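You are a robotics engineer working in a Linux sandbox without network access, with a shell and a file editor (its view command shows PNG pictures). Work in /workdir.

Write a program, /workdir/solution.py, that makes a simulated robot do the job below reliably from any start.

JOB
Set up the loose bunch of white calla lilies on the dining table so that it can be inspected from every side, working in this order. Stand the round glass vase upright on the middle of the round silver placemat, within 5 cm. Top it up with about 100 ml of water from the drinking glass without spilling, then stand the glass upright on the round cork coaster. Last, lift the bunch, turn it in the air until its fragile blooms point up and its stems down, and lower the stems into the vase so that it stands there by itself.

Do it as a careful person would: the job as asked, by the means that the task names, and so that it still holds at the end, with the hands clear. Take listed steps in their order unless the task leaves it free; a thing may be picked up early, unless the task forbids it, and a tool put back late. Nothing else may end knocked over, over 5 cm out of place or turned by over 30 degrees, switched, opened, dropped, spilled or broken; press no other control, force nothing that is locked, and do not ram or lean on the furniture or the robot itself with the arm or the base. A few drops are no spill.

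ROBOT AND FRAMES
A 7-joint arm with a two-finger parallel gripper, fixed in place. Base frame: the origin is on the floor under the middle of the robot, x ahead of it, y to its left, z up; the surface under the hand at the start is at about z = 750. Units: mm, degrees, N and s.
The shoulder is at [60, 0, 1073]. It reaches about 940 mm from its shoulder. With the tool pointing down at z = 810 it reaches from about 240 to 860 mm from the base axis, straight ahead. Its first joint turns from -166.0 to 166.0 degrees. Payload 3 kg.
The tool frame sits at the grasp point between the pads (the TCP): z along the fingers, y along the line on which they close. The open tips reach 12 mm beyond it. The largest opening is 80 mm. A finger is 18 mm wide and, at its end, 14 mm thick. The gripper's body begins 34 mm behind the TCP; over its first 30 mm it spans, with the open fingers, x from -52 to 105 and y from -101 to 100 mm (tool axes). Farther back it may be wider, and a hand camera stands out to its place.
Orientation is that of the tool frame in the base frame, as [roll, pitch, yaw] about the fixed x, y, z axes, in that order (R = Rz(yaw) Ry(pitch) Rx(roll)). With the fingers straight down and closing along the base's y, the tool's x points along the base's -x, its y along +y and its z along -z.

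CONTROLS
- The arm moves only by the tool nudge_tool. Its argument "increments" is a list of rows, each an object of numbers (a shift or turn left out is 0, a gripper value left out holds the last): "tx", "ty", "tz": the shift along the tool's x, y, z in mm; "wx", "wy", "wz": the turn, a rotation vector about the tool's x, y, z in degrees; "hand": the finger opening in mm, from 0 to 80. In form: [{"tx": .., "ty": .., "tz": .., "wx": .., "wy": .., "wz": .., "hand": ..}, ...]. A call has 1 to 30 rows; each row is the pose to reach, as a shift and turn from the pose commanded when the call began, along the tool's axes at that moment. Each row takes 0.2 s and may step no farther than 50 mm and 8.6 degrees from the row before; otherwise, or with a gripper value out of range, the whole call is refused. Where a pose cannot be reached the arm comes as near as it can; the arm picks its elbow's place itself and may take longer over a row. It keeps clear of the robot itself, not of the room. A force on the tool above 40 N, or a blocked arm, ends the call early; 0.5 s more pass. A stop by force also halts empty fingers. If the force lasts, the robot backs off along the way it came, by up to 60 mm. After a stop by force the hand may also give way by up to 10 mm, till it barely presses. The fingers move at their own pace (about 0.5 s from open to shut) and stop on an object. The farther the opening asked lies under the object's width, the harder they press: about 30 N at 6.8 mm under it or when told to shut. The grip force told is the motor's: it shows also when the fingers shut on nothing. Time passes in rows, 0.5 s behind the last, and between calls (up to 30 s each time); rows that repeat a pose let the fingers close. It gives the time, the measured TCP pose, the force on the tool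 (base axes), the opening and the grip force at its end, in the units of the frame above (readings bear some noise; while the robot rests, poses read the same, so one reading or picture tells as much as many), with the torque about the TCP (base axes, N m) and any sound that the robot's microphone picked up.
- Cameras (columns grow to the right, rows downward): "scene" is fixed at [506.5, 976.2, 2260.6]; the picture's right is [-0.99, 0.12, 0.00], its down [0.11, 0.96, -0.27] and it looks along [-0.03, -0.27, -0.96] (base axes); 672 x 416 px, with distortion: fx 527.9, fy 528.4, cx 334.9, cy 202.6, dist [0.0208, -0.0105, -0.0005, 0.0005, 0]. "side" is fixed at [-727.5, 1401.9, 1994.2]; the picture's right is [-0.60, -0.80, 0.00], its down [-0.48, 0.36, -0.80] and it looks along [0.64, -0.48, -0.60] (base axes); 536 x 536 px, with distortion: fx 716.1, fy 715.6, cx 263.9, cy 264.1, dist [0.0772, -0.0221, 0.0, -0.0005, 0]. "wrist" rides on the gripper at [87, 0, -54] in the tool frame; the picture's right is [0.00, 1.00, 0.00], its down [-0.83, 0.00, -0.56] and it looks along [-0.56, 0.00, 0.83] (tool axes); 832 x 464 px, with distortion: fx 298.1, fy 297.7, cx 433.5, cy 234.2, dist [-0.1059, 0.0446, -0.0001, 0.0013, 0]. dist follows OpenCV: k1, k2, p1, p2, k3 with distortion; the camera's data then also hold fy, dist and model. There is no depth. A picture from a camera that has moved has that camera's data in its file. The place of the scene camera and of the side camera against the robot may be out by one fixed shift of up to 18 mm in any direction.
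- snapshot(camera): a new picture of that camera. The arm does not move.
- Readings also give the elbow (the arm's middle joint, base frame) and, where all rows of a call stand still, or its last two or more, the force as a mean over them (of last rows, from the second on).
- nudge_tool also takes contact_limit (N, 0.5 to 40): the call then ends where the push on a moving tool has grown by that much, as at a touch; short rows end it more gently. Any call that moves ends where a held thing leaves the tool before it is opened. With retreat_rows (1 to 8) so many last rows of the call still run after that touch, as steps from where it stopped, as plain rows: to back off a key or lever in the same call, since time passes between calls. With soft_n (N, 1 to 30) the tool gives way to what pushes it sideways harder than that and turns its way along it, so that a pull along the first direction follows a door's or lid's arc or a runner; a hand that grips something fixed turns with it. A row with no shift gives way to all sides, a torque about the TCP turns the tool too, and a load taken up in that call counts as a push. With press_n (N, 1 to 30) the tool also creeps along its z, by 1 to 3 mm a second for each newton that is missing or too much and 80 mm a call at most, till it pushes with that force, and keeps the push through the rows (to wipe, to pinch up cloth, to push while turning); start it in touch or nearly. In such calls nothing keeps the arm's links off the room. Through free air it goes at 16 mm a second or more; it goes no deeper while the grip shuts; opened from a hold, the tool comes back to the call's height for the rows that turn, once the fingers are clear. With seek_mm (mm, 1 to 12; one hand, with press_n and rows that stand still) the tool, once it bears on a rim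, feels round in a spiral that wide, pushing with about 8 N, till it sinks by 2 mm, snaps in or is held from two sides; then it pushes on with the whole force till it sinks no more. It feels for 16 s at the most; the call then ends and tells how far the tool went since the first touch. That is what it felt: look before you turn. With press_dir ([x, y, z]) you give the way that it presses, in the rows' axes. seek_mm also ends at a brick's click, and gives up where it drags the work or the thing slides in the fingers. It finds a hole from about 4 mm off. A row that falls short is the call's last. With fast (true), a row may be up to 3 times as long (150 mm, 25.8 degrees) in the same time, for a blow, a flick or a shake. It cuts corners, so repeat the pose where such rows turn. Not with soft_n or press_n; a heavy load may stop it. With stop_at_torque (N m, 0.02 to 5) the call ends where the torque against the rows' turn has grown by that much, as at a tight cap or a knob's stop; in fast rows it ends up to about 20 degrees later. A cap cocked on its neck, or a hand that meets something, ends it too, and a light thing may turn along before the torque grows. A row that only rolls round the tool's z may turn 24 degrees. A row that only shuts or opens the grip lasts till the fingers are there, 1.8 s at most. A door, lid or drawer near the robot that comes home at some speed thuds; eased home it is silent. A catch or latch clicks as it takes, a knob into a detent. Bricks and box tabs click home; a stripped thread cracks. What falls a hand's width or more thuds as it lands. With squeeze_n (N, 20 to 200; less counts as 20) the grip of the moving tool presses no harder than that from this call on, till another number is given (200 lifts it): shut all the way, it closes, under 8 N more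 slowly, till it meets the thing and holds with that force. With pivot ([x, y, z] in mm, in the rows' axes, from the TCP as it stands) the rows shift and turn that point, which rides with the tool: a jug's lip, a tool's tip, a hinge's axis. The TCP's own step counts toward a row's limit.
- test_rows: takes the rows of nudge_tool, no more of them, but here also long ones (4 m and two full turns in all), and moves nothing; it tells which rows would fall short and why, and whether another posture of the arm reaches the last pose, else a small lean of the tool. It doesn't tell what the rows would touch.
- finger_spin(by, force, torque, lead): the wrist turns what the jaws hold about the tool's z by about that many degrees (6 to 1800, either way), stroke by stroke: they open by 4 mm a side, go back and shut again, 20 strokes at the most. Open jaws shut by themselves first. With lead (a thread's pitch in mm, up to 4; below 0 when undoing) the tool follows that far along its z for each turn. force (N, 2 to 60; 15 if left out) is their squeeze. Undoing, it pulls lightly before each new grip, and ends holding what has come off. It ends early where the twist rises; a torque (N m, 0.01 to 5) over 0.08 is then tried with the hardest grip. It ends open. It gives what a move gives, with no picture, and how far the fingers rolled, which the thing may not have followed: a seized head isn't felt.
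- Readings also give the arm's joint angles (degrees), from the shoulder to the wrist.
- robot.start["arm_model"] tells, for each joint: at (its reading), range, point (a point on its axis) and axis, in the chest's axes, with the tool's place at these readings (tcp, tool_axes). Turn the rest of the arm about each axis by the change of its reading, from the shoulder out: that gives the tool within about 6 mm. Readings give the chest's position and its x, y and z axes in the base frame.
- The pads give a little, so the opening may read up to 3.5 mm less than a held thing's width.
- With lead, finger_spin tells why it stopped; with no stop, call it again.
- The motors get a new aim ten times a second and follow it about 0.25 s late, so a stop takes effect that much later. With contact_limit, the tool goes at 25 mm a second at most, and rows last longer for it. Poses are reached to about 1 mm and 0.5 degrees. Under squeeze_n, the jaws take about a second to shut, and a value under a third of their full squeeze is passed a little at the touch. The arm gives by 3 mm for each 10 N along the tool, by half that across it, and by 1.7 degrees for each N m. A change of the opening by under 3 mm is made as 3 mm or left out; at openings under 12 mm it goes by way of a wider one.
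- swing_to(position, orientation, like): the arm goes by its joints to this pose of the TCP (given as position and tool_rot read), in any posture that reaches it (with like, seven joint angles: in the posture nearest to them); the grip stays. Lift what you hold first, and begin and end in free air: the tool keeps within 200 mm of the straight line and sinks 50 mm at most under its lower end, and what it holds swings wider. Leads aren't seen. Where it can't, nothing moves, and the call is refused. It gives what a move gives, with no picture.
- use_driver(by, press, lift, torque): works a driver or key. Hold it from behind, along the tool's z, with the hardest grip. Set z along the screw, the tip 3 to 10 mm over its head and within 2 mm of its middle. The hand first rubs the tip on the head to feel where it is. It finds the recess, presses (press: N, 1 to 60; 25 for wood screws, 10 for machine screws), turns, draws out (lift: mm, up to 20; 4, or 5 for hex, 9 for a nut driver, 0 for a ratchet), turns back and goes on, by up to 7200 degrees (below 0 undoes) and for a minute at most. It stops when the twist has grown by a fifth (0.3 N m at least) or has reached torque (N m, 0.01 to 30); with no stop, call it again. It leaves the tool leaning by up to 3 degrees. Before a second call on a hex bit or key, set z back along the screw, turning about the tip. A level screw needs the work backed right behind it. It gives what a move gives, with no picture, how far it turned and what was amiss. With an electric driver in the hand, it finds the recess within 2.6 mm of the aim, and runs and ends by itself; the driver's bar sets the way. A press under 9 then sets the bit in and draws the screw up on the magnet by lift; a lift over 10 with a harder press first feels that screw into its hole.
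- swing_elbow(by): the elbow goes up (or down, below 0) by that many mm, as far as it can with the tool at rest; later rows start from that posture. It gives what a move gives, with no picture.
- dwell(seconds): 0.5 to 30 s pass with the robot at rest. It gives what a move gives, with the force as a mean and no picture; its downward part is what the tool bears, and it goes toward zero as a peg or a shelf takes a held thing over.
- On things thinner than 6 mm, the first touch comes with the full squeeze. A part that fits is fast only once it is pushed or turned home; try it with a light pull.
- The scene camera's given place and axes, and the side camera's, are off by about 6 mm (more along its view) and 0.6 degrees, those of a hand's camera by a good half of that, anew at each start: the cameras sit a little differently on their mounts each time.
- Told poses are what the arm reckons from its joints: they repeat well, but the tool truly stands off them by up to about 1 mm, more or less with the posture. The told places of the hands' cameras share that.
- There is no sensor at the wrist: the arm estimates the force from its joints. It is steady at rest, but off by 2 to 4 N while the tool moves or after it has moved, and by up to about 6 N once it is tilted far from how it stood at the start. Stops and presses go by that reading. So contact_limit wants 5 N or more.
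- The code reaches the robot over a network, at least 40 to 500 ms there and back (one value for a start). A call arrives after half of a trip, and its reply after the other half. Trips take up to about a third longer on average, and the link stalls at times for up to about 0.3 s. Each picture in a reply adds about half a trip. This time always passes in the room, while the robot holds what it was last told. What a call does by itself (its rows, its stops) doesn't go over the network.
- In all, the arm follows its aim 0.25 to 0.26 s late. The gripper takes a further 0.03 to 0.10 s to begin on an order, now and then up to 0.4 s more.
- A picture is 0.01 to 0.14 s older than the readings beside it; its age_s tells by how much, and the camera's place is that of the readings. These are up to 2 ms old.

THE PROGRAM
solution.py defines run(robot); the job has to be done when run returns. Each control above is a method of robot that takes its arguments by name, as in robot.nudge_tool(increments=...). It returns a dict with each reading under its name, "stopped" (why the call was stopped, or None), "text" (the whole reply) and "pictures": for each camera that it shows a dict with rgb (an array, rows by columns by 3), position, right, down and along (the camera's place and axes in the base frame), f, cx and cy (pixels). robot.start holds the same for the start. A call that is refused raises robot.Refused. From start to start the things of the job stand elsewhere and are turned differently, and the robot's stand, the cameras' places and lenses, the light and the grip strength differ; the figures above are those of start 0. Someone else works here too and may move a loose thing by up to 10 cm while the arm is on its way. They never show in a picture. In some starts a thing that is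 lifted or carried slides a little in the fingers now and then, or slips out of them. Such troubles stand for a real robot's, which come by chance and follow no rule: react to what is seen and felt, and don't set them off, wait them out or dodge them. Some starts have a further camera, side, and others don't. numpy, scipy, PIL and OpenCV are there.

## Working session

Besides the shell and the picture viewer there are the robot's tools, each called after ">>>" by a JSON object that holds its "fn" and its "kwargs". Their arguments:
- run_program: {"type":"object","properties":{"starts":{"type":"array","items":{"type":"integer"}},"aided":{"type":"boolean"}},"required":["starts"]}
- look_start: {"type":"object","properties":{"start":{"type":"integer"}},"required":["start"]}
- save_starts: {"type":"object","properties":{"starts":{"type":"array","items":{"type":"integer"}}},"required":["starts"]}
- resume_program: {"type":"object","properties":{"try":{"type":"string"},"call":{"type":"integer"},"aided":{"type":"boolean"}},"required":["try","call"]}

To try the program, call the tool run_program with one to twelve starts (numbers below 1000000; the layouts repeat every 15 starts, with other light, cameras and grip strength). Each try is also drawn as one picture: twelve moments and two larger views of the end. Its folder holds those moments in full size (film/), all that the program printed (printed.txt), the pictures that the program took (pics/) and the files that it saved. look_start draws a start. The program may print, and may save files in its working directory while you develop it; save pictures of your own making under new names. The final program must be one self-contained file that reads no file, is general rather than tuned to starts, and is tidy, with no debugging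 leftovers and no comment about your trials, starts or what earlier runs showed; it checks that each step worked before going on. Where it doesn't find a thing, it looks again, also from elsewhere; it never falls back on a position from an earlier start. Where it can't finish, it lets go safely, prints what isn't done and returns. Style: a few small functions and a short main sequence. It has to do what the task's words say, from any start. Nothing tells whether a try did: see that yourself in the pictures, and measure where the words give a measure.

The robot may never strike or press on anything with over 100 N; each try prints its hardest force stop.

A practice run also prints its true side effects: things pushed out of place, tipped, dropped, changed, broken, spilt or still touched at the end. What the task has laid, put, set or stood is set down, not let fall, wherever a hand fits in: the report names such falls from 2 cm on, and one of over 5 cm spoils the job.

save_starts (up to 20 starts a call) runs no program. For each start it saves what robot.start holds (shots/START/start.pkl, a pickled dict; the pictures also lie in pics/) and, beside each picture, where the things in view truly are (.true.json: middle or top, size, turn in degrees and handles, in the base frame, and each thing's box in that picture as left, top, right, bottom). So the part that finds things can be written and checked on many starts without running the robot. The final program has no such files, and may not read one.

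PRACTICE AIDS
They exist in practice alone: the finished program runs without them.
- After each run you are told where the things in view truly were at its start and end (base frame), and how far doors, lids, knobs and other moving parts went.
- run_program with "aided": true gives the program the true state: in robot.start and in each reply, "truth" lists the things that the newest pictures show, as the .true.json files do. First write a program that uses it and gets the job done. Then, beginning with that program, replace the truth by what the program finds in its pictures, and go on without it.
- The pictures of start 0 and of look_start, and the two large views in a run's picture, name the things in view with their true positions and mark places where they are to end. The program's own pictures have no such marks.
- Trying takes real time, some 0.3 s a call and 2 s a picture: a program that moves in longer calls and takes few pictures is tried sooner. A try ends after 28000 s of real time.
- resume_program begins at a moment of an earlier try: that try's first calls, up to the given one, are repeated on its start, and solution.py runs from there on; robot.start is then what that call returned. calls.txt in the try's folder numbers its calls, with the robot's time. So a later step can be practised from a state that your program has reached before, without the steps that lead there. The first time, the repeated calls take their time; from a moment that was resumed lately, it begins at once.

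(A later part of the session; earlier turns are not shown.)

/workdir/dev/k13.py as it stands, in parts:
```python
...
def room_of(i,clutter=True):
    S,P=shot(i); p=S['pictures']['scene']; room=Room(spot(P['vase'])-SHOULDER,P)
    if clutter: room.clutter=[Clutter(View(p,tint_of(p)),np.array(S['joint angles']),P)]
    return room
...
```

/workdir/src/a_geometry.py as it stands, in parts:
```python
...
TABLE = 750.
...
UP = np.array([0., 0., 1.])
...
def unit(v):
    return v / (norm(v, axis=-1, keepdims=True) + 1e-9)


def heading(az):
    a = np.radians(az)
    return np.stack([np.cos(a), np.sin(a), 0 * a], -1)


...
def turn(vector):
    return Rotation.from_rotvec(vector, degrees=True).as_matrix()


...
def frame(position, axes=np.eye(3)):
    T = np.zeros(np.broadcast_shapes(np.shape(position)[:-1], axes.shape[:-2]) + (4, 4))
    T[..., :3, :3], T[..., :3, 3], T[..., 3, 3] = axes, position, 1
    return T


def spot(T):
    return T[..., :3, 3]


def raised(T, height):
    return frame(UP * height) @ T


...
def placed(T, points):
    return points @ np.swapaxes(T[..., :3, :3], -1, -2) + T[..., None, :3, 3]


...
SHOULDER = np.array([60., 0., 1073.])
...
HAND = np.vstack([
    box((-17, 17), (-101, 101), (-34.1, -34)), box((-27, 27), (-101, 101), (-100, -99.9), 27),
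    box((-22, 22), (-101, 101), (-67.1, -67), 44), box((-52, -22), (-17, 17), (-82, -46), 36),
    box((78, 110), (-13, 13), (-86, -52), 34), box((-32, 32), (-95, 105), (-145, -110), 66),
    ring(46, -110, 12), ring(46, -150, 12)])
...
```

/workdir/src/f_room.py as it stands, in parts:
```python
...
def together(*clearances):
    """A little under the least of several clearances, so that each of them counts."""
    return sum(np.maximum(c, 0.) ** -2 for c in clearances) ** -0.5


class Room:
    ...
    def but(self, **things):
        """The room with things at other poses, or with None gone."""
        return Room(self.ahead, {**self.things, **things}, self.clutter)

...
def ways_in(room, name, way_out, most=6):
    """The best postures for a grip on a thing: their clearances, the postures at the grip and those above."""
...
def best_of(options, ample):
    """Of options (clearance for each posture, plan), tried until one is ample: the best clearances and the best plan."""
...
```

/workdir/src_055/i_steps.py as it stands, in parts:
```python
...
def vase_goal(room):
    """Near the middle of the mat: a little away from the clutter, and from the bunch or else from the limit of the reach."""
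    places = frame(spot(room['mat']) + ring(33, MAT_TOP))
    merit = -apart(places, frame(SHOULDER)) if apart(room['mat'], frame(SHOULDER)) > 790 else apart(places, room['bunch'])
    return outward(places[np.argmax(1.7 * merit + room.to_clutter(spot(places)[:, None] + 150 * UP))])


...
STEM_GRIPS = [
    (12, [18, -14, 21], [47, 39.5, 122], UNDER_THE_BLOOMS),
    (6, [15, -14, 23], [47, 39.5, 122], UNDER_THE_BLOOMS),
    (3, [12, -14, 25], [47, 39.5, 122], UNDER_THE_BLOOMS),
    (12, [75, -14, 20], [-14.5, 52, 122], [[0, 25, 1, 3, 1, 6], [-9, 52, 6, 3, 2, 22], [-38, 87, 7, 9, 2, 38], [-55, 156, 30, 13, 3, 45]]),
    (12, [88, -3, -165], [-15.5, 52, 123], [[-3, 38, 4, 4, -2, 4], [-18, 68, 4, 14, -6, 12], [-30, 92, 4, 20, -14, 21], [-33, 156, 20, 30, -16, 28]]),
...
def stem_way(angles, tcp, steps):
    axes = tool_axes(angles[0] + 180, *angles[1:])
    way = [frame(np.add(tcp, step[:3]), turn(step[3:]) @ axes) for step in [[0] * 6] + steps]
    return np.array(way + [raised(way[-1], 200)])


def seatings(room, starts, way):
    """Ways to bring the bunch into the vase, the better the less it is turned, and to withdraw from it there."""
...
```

View /workdir/pics/tile.png

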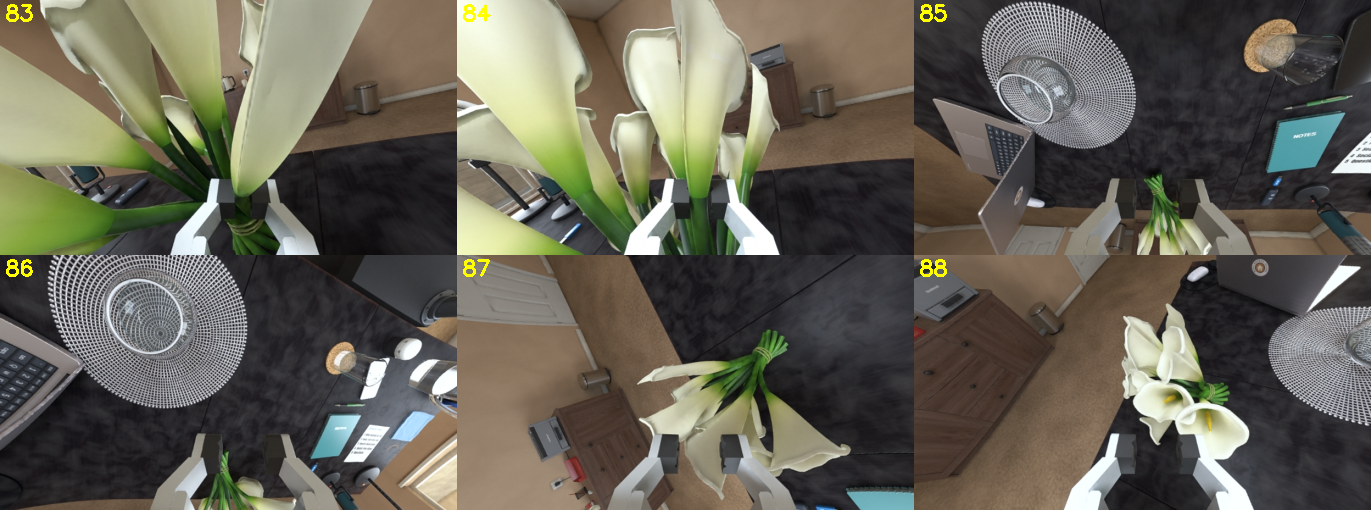

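```bash
cd /workdir; export OMP_NUM_THREADS=1 OPENBLAS_NUM_THREADS=1; cat dev/u1.py | head -30; cat > dev/ly1.py <<'EOF'
exec(open('/workdir/dev/k13.py').read().split("if __name__")[0])
FACETS=[(-162,49),(-120,47),(-81,52),(-32,40),(38,61),(80,64),(131,56)]
RESTS=[frame(UP*23*np.sin(np.radians(t)),turn(t*heading(b+90.))) for b,t in FACETS]
def plan_lying(room):
    out=[]
    for g,(at_blooms,*grip) in enumerate(STEM_GRIPS):
        way=stem_way(*grip)[:-1]
        if placed(room['bunch']@way,HAND)[...,2].min()<TABLE+5: continue
        coming,at_grip,above=ways_in(room,'bunch',room['bunch']@way)
        if len(coming):
            c=2*together(at_blooms,coming,best_of(seatings(room,at_grip,way),20)[0]); out.append((g,round(coming.max()),round(c.max(),1)))
            if c.max()>5: break
    return out
if __name__=='__main__':
  for i in map(int,sys.argv[1].split(',')):
    room=room_of(i); B=room['bunch']; room.things['vase']=vase_goal(room); room.things['glass']=raised(room['coaster'],6)
    g,f=(3,1) if i==12 else (0,0); tcp=np.array(STEM_GRIPS[g][2])
    for shift in (-60,0,60,120):
        L=B@RESTS[f]; d=placed(B,tcp[None])[0]-placed(L,tcp[None])[0]+shift*unit((SHOULDER-spot(B))*[1,1,0]); L=frame(d*[1,1,0])@L
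        print(i,shift,spot(L).round(),plan_lying(room.but(bunch=L)),flush=True)
EOF
(timeout 500 python3 dev/ly1.py 0,1,6 > /tmp/o1.txt 2>&1 &); timeout 500 python3 dev/ly1.py 14,5,12 > /tmp/o2.txt 2>&1; sleep 5; cat /tmp/o1.txt /tmp/o2.txt | sed 's/np.float64//g'
```

```text
exec(open('/workdir/dev/data.py').read())
from scipy.spatial import ConvexHull
P=PIECES.reshape(-1,3); H=ConvexHull(P)
seen=[]
for s,eq in zip(H.simplices,H.equations):
    if P[s][:,2].min()<10 and P[s][:,2].max()>100:
        n=eq[:3]; tilt=np.degrees(np.arccos(-n[2])); a=P[s]; area=norm(np.cross(a[1]-a[0],a[2]-a[0]))/2
        c=np.array([-13,1,153]); h=-(c@n+eq[3])
        com=np.array([0,0,130.]); hc=-(com@n+eq[3]); foot=com+hc*n
        w=np.linalg.lstsq(np.vstack([a.T,np.ones(3)]),np.r_[foot,1],rcond=None)[0]
        seen.append((round(float(bearing(n))),round(tilt),round(h),round(area),w.round(2).tolist(),round(-eq[3])))
for s in sorted(seen): print(s)
for r in ('048_start22','053_start22','049_start22','043_start22','044_start22','037_start22','038_start22'):
    try:
        L=pickle.load(open('/workdir/runs/%s/log.pkl'%r,'rb')); print(r,len(L),[ (k,e['truth']['bunch']['centre'],e['truth']['bunch']['tilt'],e['truth']['bunch']['yaw']) for k,e in enumerate(L) if 'bunch' in e['truth']][-1])
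    except Exception as e: print(r,e)
0 -60 [455. 778. 767.] []
0 0 [433. 723. 767.] [(0, 10, (9.5))]
0 60 [410. 667. 767.] [(0, 31, (11.0))]
0 120 [387. 612. 767.] [(0, 41, (11.0))]
1 -60 [401. 830. 767.] []
1 0 [383. 773. 767.] [(0, 4, (0.0)), (1, 21, (0.0)), (2, 30, (0.0))]
1 60 [364. 716. 767.] [(0, 36, (0.0)), (1, 42, (3.9)), (2, 45, (0.0)), (5, 56, (8.4))]
1 120 [345. 659. 767.] [(0, 43, (9.9))]
6 -60 [402. 779. 767.] [(2, 12, (0.0))]
6 0 [383. 723. 767.] [(0, 29, (0.0)), (1, 38, (0.0)), (2, 41, (0.0)), (5, 56, (8.3))]
6 60 [363. 666. 767.] [(0, 42, (7.2))]
6 120 [343. 609. 767.] [(0, 45, (9.4))]
14 -60 [296. 781. 767.] [(0, 39, (0.0)), (1, 43, (0.0)), (2, 47, (0.0)), (5, 56, (8.2))]
14 0 [283. 723. 767.] [(0, 50, (2.4)), (1, 51, (0.0)), (2, 50, (0.0)), (5, 58, (8.2))]
14 60 [269. 664. 767.] [(0, 49, (0.0)), (1, 46, (0.0)), (2, 41, (3.9)), (5, 57, (8.2))]
14 120 [256. 606. 767.] [(0, 39, (10.6))]
5 -60 [ 780. -301.  767.] [(0, 37, (0.0)), (1, 43, (0.0)), (2, 47, (0.0)), (5, 58, (8.4))]
5 0 [ 723. -283.  767.] [(0, 47, (8.0))]
5 60 [ 666. -264.  767.] [(0, 49, (7.2))]
5 120 [ 609. -246.  767.] [(0, 44, (11.3))]
12 -60 [521. 370. 767.] [(3, 22, (6.3))]
12 0 [472. 336. 767.] [(3, 60, (7.5))]
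12 60 [422. 302. 767.] [(0, 60, (8.2))]
12 120 [373. 268. 767.] [(0, 63, (8.3))]
```

```bash
cd /workdir; ls src dev; wc -l src/*; cat src/a_geometry.py src/b_things.py src/c_view.py
```

```text
dev:
D2.npy
D3.npy
arm.py
b1.py
b2.py
b3.py
b4.py
b5.py
b6.py
b7.py
b8.py
b9.py
base.py
body.py
build.sh
bunch.npz
bunch.py
bunch2.npz
cal.py
cam.py
cams.pkl
common.py
crop.py
crops.png
data.py
e1.py
e10.py
e11.py
e12.py
e13.py
e14.py
e15.py
e2.py
e3.py
e4.py
e5.py
e6.py
e7.py
e8.py
e9.py
f1.py
f2.py
f3.py
f4.py
fake.py
fl.pkl
flowers2.npy
g1.py
g2.py
g3.py
g4.py
g5.py
g6.py
g7.py
g8.py
gl1.py
gl2.py
gl3.py
gl4.py
glass.py
gr.pkl
h1.py
ih.py
k1.py
k10.py
k11.py
k12.py
k13.py
k14.py
k2.py
k3.py
k4.py
k5.py
k6.py
k7.py
k8.py
k9.py
kin.py
l1.py
lid.py
list.py
ly1.py
m.png
m1.py
m10.py
m11.py
m2.png
m2.py
m3.py
m4.py
m5.py
m6.py
m7.py
m8.py
m9.py
m_scene.png
m_side.png
m_wrist.png
model.pkl
mont.py
n1.py
n2.py
n3.py
n4.py
n5.py
n6.py
o1.py
o2.py
o3.py
ov.png
ov.py
p1.py
p2.py
p3.py
p4.py
pics.py
plan.py
q1.py
q2.py
r1.py
r2.py
ring.py
s0.py
s1.py
s2.py
s3.py
s4.py
s5.py
s6.py
setfl.py
slips.py
sub.py
t.py
t1.py
t2.py
t3.py
t4.py
t5.py
t6.py
t7.py
u1.py
u2.py
v1.py
v2.py
v3.py
v4.py
v5.py
w1.py
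w2.py
w3.py
w4.py
w5.py
w6.py
x1.py
x2.py
xp.py

src:
a_geometry.py
b_things.py
c_view.py
d_finders.py
e_arm.py
f_room.py
g_look.py
h_hold.py
i_steps.py
j_run.py
z_log.py
  221 src/a_geometry.py
  100 src/b_things.py
  122 src/c_view.py
  187 src/d_finders.py
   66 src/e_arm.py
  151 src/f_room.py
   99 src/g_look.py
  141 src/h_hold.py
  223 src/i_steps.py
   55 src/j_run.py
   70 src/z_log.py
 1435 total
"""Stand the vase on the mat, pour 100 ml into it, put the glass on the coaster, set the lilies in the vase.

Lengths are in mm and angles in degrees. A pose is a 4 x 4 matrix in the base frame; the pose of a
thing lies in the middle of its foot. Most functions take whole arrays of poses, postures or points.
"""
import warnings
from contextlib import contextmanager, suppress
from functools import lru_cache

import cv2
import numpy as np
from scipy import ndimage
from scipy.spatial.transform import Rotation

TABLE = 750.
POUR_ML = 100.
UP = np.array([0., 0., 1.])
norm, inv = np.linalg.norm, np.linalg.inv


class Trouble(Exception):
    """A step did not go as planned."""


# ---------------------------------------------------------------- geometry

def unit(v):
    return v / (norm(v, axis=-1, keepdims=True) + 1e-9)


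def heading(az):
    a = np.radians(az)
    return np.stack([np.cos(a), np.sin(a), 0 * a], -1)


def bearing(v):
    return np.degrees(np.arctan2(v[..., 1], v[..., 0]))


def spin(axis, angle):
    """The turn about x, y or z (axis 0, 1 or 2)."""
    c, s = np.cos(np.radians(angle)), np.sin(np.radians(angle))
    i, j = (axis + 1) % 3, (axis + 2) % 3
    R = np.zeros(np.shape(angle) + (3, 3))
    R[..., axis, axis], R[..., i, i], R[..., j, j], R[..., j, i], R[..., i, j] = 1, c, c, s, -s
    return R


def turn(vector):
    return Rotation.from_rotvec(vector, degrees=True).as_matrix()


def turn_of(R):
    return Rotation.from_matrix(R).as_rotvec(degrees=True)


def tool_axes(az, dip, roll=0.):
    """Fingers along az and dip degrees below level; with no roll the camera is on top."""
    return spin(2, az) @ spin(1, 90 + dip) @ spin(2, 180 + roll)


def frame(position, axes=np.eye(3)):
    T = np.zeros(np.broadcast_shapes(np.shape(position)[:-1], axes.shape[:-2]) + (4, 4))
    T[..., :3, :3], T[..., :3, 3], T[..., 3, 3] = axes, position, 1
    return T


def spot(T):
    return T[..., :3, 3]


def raised(T, height):
    return frame(UP * height) @ T


def facing(pose, az):
    return frame(spot(pose), spin(2, az))


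def apart(A, B):
    """How far two poses are apart, seen from above."""
    return norm((spot(A) - spot(B))[..., :2], axis=-1)


def lean_of(T):
    return np.degrees(np.arccos(min(T[2, 2], 1)))


def placed(T, points):
    return points @ np.swapaxes(T[..., :3, :3], -1, -2) + T[..., None, :3, 3]


def between(a, b, n):
    return a + np.linspace(0, 1, n).reshape((n,) + (1,) * np.ndim(a)) * (b - a)


def leg(A, B, step, eased=False):
    """Poses from A on to B, about step mm or step / 4 degrees apart."""
    shift, twist = spot(B) - spot(A), turn_of(B[:3, :3] @ A[:3, :3].T)
    n = int(min(30, 1 + max(norm(shift), 4 * norm(twist)) / step))
    t = np.arange(1, n + 1)[:, None] / n
    t = t * t * (3 - 2 * t) if eased else t
    return frame(spot(A) + t * shift, turn(t * twist) @ A[:3, :3])


def path_along(way, step=40):
    return np.concatenate([[way[0]]] + [leg(A, B, step) for A, B in zip(way, way[1:])])


def grid(centre, reach, step):
    axes = [c + s * np.arange(-round(r / s), round(r / s) + 1) for c, r, s in np.broadcast(centre, reach, step)]
    return np.stack(np.meshgrid(*axes, indexing='ij'), -1).reshape(-1, len(axes))


def box(x, y, z, step=17.):
    """Points on the faces of a box."""
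    axes = [np.linspace(a, b, 1 + int(np.ceil((b - a) / step))) for a, b in (x, y, z)]
    points = np.stack(np.meshgrid(*axes, indexing='ij'), -1)
    outer = np.ones(points.shape[:3], bool)
    outer[1:-1, 1:-1, 1:-1] = False
    return points[outer]


def ring(radius, height, n=60):
    """Points of a level circle about the origin."""
    return np.asarray(radius)[..., None, None] * heading(np.arange(n) * 360 / n) + np.asarray(height)[..., None, None] * UP


def to_post(points, foot, radius, height):
    """Distance from points to an upright cylinder."""
    d = points - foot
    return np.hypot(np.maximum(np.hypot(d[..., 0], d[..., 1]) - radius, 0), np.maximum(d[..., 2] - height, 0))


# ---------------------------------------------------------------- the arm's shape and joints

SHOULDER = np.array([60., 0., 1073.])
MAST = np.array([-160., 170., TABLE])
UPPER_ARM, FOREARM, WRIST = np.array([[82.5, 0, 316], [-82.5, 0, 384], [-88, 0, 207]])
LOWEST, HIGHEST = np.array([[-164., -99, -164, 6, -164, -33, -209], [164, 99, 164, 174, 164, 179, 119]])
JOINT_AXES = [2, 1, 2, 1, 2, 1, 2]
EYE = frame([86.4, 0, -53.1], np.array([[0, 1, 0], [-0.8265, 0, -0.563], [-0.563, 0, 0.8265]]).T)

# Balls (x, y, z, radius) that cover the upper arm, the forearm and the wrist, each in its link's frame.
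BALLS = [np.array(balls, float) for balls in (
    [[-82.5, 0, -z, 62] for z in (0, 70, 140)] + [[0, y, 0, 58] for y in (-60, 0, 60)],
    [[0, 0, -z, 60] for z in (340, 280, 220)] + [[0, y, -z, 42] for y, z in ((50, 180), (70, 140), (85, 100), (90, 60))]
    + [[0, y, 0, 52] for y in (0, 40, 82)],
    [[-88, 0, z, 48] for z in (-45, -10, 25, 60)] + [[-45, 0, 0, 45]])]
RADII = np.concatenate(BALLS)[:, 3]
HAND = np.vstack([
    box((-17, 17), (-101, 101), (-34.1, -34)), box((-27, 27), (-101, 101), (-100, -99.9), 27),
    box((-22, 22), (-101, 101), (-67.1, -67), 44), box((-52, -22), (-17, 17), (-82, -46), 36),
    box((78, 110), (-13, 13), (-86, -52), 34), box((-32, 32), (-95, 105), (-145, -110), 66),
    ring(46, -110, 12), ring(46, -150, 12)])


def fingers(gap):
    finger = np.vstack([box((-9, 9), (0, 14), (-7, 12), 19), box((-10, 10), (11, 26), (-34, -14), 20)]) + [0, gap / 2, 0]
    return np.array([finger, finger * [1, -1, 1]])


def links(q):
    """The axes of the seven links, and the places of elbow, wrist and TCP."""
    axes = [spin(2, q[..., 0])]
    for i in range(1, 7):
        axes.append(axes[-1] @ spin(JOINT_AXES[i], q[..., i]))
    elbow = SHOULDER + axes[2] @ UPPER_ARM
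    wrist = elbow + axes[3] @ FOREARM
    return axes, elbow, wrist, wrist + axes[5] @ WRIST


def tool_pose(q):
    axes, _, _, tcp = links(q)
    return frame(tcp, axes[6])


def arm_balls(q):
    axes, elbow, wrist, _ = links(q)
    frames = frame(elbow, axes[2]), frame(wrist, axes[4]), frame(wrist, axes[5])
    return np.concatenate([placed(T, balls[:, :3]) for T, balls in zip(frames, BALLS)], -2)


def postures(T, step=6.):
    """All postures that reach a pose, for every step degrees of the last joint."""
    q7 = np.arange(LOWEST[6], HIGHEST[6], step)
    R6 = T[:3, :3] @ spin(2, -q7)
    v = spot(T) - R6 @ WRIST - SHOULDER
    a, b = norm(UPPER_ARM), norm(FOREARM)
    offset = np.arctan2(UPPER_ARM[0], UPPER_ARM[2]) - np.arctan2(FOREARM[0], FOREARM[2])
    q4 = np.degrees(np.arccos(((v * v).sum(1) - a * a - b * b) / (2 * a * b)) + offset)
    v4, v6 = spin(1, -q4) @ UPPER_ARM + FOREARM, np.einsum('nji,nj->ni', R6, v)
    side = np.degrees(np.arcsin(-v6[:, 1] / v4[:, 0]))
    found = []
    for q5 in (side, 180 - side):
        q6 = np.degrees(np.arctan2(v4[:, 0] * np.cos(np.radians(q5)), v4[:, 2]) - np.arctan2(v6[:, 0], v6[:, 2]))
        R3 = R6 @ spin(1, -q6) @ spin(2, -q5) @ spin(1, -q4)
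        for s in (1, -1):
            q1, q3 = bearing(s * R3[:, :, 2]), bearing(s * R3[:, 2] * [-1, 1, 1])
            found.append(np.c_[q1, s * np.degrees(np.arccos(R3[:, 2, 2])), q3, q4, q5, q6, q7])
    q = (np.vstack(found) - LOWEST) % 360 + LOWEST
    return q[((q > LOWEST) & (q < HIGHEST)).all(1)]


def track(q, path):
    """The postures that the arm takes along a path when it begins in q, and its worst miss."""
    taken, worst = [], 0
    for T in path:
        for last in (False, False, False, True):
            axes, elbow, wrist, tcp = links(q)
            D = T[:3, :3] @ np.swapaxes(axes[6], -1, -2)
            miss = np.concatenate([(spot(T) - tcp) / 300, (D - np.swapaxes(D, -1, -2))[..., [2, 0, 1], [1, 2, 0]] / 2], -1)
            if not last:
                joints = np.stack([R[..., k] for R, k in zip(axes, JOINT_AXES)], -2)
                levers = np.stack([tcp - p for p in [SHOULDER] * 3 + [elbow, wrist, wrist, tcp]], -2)
                J = np.concatenate([np.cross(joints, levers) / 300, joints], -1)
                dq = np.degrees(J @ np.linalg.solve(np.swapaxes(J, -1, -2) @ J + 3e-4 * np.eye(6), miss[..., None]))[..., 0]
                q = np.clip(q + dq / np.maximum(1, np.abs(dq).max(-1, keepdims=True) / 12), LOWEST, HIGHEST)
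        taken.append(q)
        worst = np.maximum(worst, 300 * norm(miss, axis=-1))
    return np.stack(taken, -2), worst


# ---------------------------------------------------------------- the shapes of the things

MAT_RADIUS, MAT_TOP = 193., 2.
COASTER_RADIUS, COASTER_TOP = 50., 6.
VASE_RADIUS, VASE_MIDDLE, VASE_TOP, VASE_FLOOR, VASE_RIM = 76., 55., 109., 7., 51.
GLASS_RADIUS, GLASS_TOP, GLASS_FLOOR = 36., 110., 8.


def glass_bore(height):
    return 29.6 + 0.041 * height


def water_up_to(level):
    """The ml that the upright glass holds up to this height."""
    return np.pi * glass_bore((level + GLASS_FLOOR) / 2) ** 2 * (level - GLASS_FLOOR) / 1000


def tilt_that_keeps(ml):
    """The tilt at which so much water stays in the glass."""
    cells = grid([0, 0, 54.5], [35, 35, 55], 1)
    cells = cells[(norm(cells[:, :2], axis=1) < glass_bore(cells[:, 2])) & (cells[:, 2] > GLASS_FLOOR) & (cells[:, 2] < GLASS_TOP)]
    drains_at = np.degrees(np.arctan2(GLASS_TOP - cells[:, 2], glass_bore(GLASS_TOP) - cells[:, 0]))
    return np.quantile(drains_at, np.clip(1 - 1000 * ml / len(cells), 0, 1))


# The tied bunch, standing on its stems. For each flower: three points of the stem, then six of the bloom's rim.
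FLOWERS = np.array([
    [5, -7, 62, 34, -11, 106, 70, -32, 129, 177, -44, 221, 131, -89, 215, 128, -127, 176, 157, -114, 141, 198, -75, 153, 159, -42, 176],
    [-2, 15, 62, 42, 2, 109, 101, 5, 165, 132, 39, 262, 99, 8, 255, 110, -33, 248, 123, -20, 223, 198, 4, 269, 180, 35, 268],
    [6, 15, 62, 27, 30, 106, 58, 56, 146, 77, 96, 239, 12, 97, 205, 28, 126, 204, 67, 100, 187, 112, 100, 223, 97, 122, 248],
    [-11, 10, 62, -16, 41, 114, -28, 70, 160, -54, 131, 262, -33, 149, 282, -19, 141, 229, -51, 113, 183, -114, 133, 214, -94, 135, 266],
    [-14, 4, 62, -30, 14, 105, -53, 33, 134, -105, 49, 260, -105, 63, 261, -144, 81, 245, -116, 59, 166, -214, 23, 189, -155, 9, 219],
    [-13, -5, 62, -32, -2, 110, -51, -7, 161, -46, -38, 253, -4, -3, 266, -37, 15, 229, -71, 6, 240, -103, 1, 249, -98, -40, 241],
    [-7, -14, 62, -26, -16, 114, -28, -42, 126, 3, -83, 220, -84, -64, 181, -119, -82, 155, -113, -113, 131, -67, -148, 139, -20, -141, 164],
    [7, -16, 62, 24, -6, 96, 46, -27, 164, 97, 2, 208, 84, -17, 254, 67, -45, 277, 72, -76, 240, 148, -76, 218, 166, -57, 218],
    [3, -2, 62, 21, -4, 112, 26, -20, 171, -17, -11, 254, 1, -33, 234, 34, -39, 228, 57, -16, 227, 57, -8, 245, 36, 18, 255],
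    [1, 13, 62, 20, 13, 108, 27, 33, 176, -3, -25, 242, 84, 36, 302, 69, 85, 305, 46, 73, 263, -11, 73, 273, -21, 57, 281],
], float).reshape(10, 9, 3)
STEM_RADIUS = 6.5


def stem_points(n):
    tie, bend, top = FLOWERS[:, 0], FLOWERS[:, 1], FLOWERS[:, 2]
    below = between(tie * [-1.6, -1.6, 0.1], tie * [0.7, 0.7, 0.8], n)
    return np.concatenate([below, between(tie, bend, n), between(bend, top, n)]).reshape(-1, 3)


def bloom_points(along, across, n):
    """Points so far along the blooms (0 at the stem, 1 at the rim) and so far out from their middles."""
    base, rim = FLOWERS[:, 2:3], FLOWERS[:, 3:]
    middle = rim.mean(1, keepdims=True)
    rim = between(rim, np.roll(rim, 1, 1), n + 1)[:-1]
    points = [base + t * (middle - base) + s * (0.1 + 0.9 * t ** 1.25) * (rim - middle) for t in along for s in across]
    return np.reshape(points, (-1, 3))


def bunch_pieces():
    """The corners of convex pieces that make up the bunch: forty of stem, then twenty of bloom."""
    tie, bend, top = FLOWERS[:, 0:1], FLOWERS[:, 1:2], FLOWERS[:, 2:3]
    cuts = [middle + ring(STEM_RADIUS, 0, 6) for middle in (tie * [-1.6, -1.6, 0.03], tie * [0.7, 0.7, 0.8], tie, bend, top)]
    cuts += [bloom_points([along], [1], 1).reshape(10, 6, 3) for along in (0.45, 1)]
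    return np.concatenate([np.concatenate(ends, 1) for ends in zip(cuts, cuts[1:])])


class Field:
    """The distance to a cloud of points, looked up in a grid."""

    def __init__(self, points, cell=3., border=90.):
        self.cell, self.corner = cell, points.min(0) - border
        index = np.rint((points - self.corner) / cell).astype(int)
        free = np.ones(index.max(0) + int(border / cell), bool)
        free[tuple(index.T)] = False
        self.table = cell * ndimage.distance_transform_edt(free).astype(np.float32)

    def __call__(self, points):
        index = np.rint((points - self.corner) / self.cell).astype(int)
        near = np.clip(index, 0, np.array(self.table.shape) - 1)
        return self.table[near[..., 0], near[..., 1], near[..., 2]] + self.cell * np.abs(index - near).max(-1)


PIECES = bunch_pieces()
TO_BLOOMS = Field(bloom_points(np.linspace(0, 1, 45), np.linspace(0, 1, 12), 25))
TO_STEMS = Field(stem_points(25))
OUTLINES = {
    'vase': np.vstack([ring(r, h, 16) for r, h in ((40, 0), (VASE_RADIUS, VASE_MIDDLE), (54, VASE_TOP))]),
    'glass': np.vstack([ring(r, h, 10) for r, h in ((32, 0), (34, 55), (GLASS_RADIUS, GLASS_TOP))]),
    'bunch': np.vstack([stem_points(2), bloom_points([0.5, 1], [1], 1)])}


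def to_thing(name, pose, points):
    """Distance from points to a thing."""
    if name == 'bunch':
        local = (points - spot(pose)) @ pose[:3, :3]
        return np.minimum(TO_BLOOMS(local), TO_STEMS(local) - STEM_RADIUS)
    if name == 'vase':
        local = points - spot(pose)
        return np.maximum(norm(local - UP * VASE_MIDDLE, axis=-1) - VASE_RADIUS, local[..., 2] - VASE_TOP)
    return to_post(points, spot(pose), GLASS_RADIUS, GLASS_TOP)


# ---------------------------------------------------------------- pictures

def sample(image, uv):
    """The image's values at these pixels; zero outside of it."""
    flat = np.asarray(uv, np.float32).reshape(-1, 2)
    rows = np.vstack([flat, np.zeros((-len(flat) % 1024, 2), np.float32)]).reshape(-1, 1024, 2)
    values = cv2.remap(image, rows, None, cv2.INTER_LINEAR, borderValue=0)
    return values.reshape((-1,) + image.shape[2:])[:len(flat)].reshape(uv.shape[:-1] + image.shape[2:])


def blurred(image, sigma):
    return cv2.GaussianBlur(image.astype(np.float32), (0, 0), sigma)


def in_parts(score, candidates):
    return np.concatenate([score(candidates[k:k + 4000]) for k in range(0, len(candidates), 4000)])


def peaks(candidates, scores, close_to):
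    """The four best candidates that are not close to a better one."""
    for _ in range(4):
        best = candidates[scores.argmax()]
        scores = np.where(close_to(best), -1, scores)
        yield best


def best_fit(score, centre, reach, step, halvings=3):
    """Searches a grid and climbs on in ever smaller steps; gives the best parameters and their score."""
    candidates, step = grid(centre, reach, step), np.asarray(step, float)
    centre = candidates[in_parts(score, candidates).argmax()]
    for _ in range(40):
        candidates = grid(centre, step, step)
        scores = score(candidates)
        if scores.max() > scores[len(scores) // 2]:
            centre = candidates[scores.argmax()]
        elif halvings:
            step, halvings = step / 2, halvings - 1
        else:
            break
    return centre, scores.max()


class View:
    """A picture with its camera, which has a tint and a mounting error, and with the shapes that block its sight."""

    def __init__(self, picture, tint=(0, 0), mount=(0, 0, 0), blinds=()):
        self.rgb, self.tint, self.blinds = np.asarray(picture['rgb']), tint, blinds
        self.pose = frame(picture['position'], np.array([picture['right'], picture['down'], picture['along']]).T) @ frame(mount)
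        self.focus = np.array([picture['f'], picture.get('fy', picture['f'])])
        self.centre = np.array([picture['cx'], picture['cy']])
        self.dist = picture.get('dist', np.zeros(5))

    def project(self, points):
        c = (points - spot(self.pose)) @ self.pose[:3, :3]
        xy = c[..., :2] / np.maximum(c[..., 2:], 1)
        k1, k2, p1, p2, k3 = self.dist
        r2 = (xy * xy).sum(-1, keepdims=True)
        bent = xy * (1 + r2 * (k1 + r2 * (k2 + r2 * k3)) + 2 * (xy @ [p2, p1])[..., None]) + r2 * [p2, p1]
        return np.where((c[..., 2:] > 1) & (r2 < 4), self.centre + self.focus * bent, -1e4)

    def flat(self, points):
        """Where points lie in a picture of half the size and without distortion."""
        c = (points - spot(self.pose)) @ self.pose[:3, :3]
        return np.clip((self.centre + self.focus * c[..., :2] / np.maximum(c[..., 2:], 3)) / 2, -3000, 3000)

    def flattened(self, image):
        """The image at half the size and without distortion; zero where the sight is blocked."""
        height, width = image.shape[:2]
        xy = (np.dstack(np.meshgrid(np.arange(0, width, 2), np.arange(0, height, 2))) - self.centre) / self.focus
        flat = sample(image, self.project(placed(self.pose, 100 * np.dstack([xy, np.ones(xy.shape[:2])]))))
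        for corners in self.blinds:
            cv2.fillConvexPoly(flat, cv2.convexHull(np.int32(self.flat(corners))), 0)
        return flat

    @lru_cache(12)
    def colour(self, blur):
        """For each pixel, as logarithms: its light, green over red, and green over blue."""
        logs = np.log(blurred(self.rgb, blur) + 10)
        return np.dstack([logs.mean(2), logs[..., 1:2] - logs[..., ::2] - np.float32(self.tint)])

    @lru_cache(12)
    def edges(self, blur):
        """How clearly an edge runs through each pixel, as a vector at twice the edge's angle."""
        light = blurred(np.sqrt(self.rgb + 8.), 0.8)
        gx, gy = cv2.Sobel(light, -1, 1, 0), cv2.Sobel(light, -1, 0, 1)
        xx, yy, xy = (gx * gx).sum(2), (gy * gy).sum(2), (gx * gy).sum(2)
        return blurred(np.dstack([yy - xx, -2 * xy]) / (xx + yy + 6 * np.percentile(xx + yy, 30))[..., None], blur)

    def along_edges(self, loops, blur):
        """At each point of closed curves: up to 1 where an edge runs along the curve, down to -1 where it runs across."""
        uv = self.project(loops)
        du, dv = np.moveaxis(np.roll(uv, 1, -2) - np.roll(uv, -1, -2), -1, 0)
        edge = sample(self.edges(blur), uv)
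        return (edge[..., 0] * (du * du - dv * dv) + edge[..., 1] * 2 * du * dv) / (du * du + dv * dv + 1e-9)


def tint_of(picture):
    """The camera's colour cast, judged by the dark, slightly purple table top."""
    colour = View(picture).colour(1.5)
    table = (np.abs(colour - [3.8, 0, 0]) < [0.6, 0.2, 0.2]).all(2)
    return np.median(colour[table][:, 1:], 0) + [0.04, 0.035] if table.any() else np.zeros(2)


def mount_error(picture):
    """How far the wrist camera sits off its told place, judged by the edges of the open pads."""
    view = View(picture)
    view.pose = EYE
    t = np.linspace(0.08, 0.92, 12)[:, None]
    edges = np.vstack([[8.8, 49, -5.6] + t * [0, 0, 15], [8.8, 48.2, -5.6] + t * [-17, 0, 0]])
    edges = np.vstack([edges, edges * [1, -1, 1]])
    outward = np.sign(edges[:, 1:2]) * [0, 1, 0]
    light = np.sqrt(blurred(view.rgb.mean(2), 1))

    def contrast(errors, width):
        points = edges - (errors @ EYE[:3, :3].T)[:, None]
        outside, inside = (sample(light, view.project(points + w * outward)) for w in (width, -width))
        return np.minimum(outside - inside, 6).mean(1)

    rough, _ = best_fit(lambda errors: contrast(errors, 1.5), [0, 0, 0], [12, 14, 22], [1, 1, 2], 0)
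    return best_fit(lambda errors: contrast(errors, 0.6), rough, [1.5, 2.4, 4], [0.3, 0.3, 0.5], 1)[0]
```

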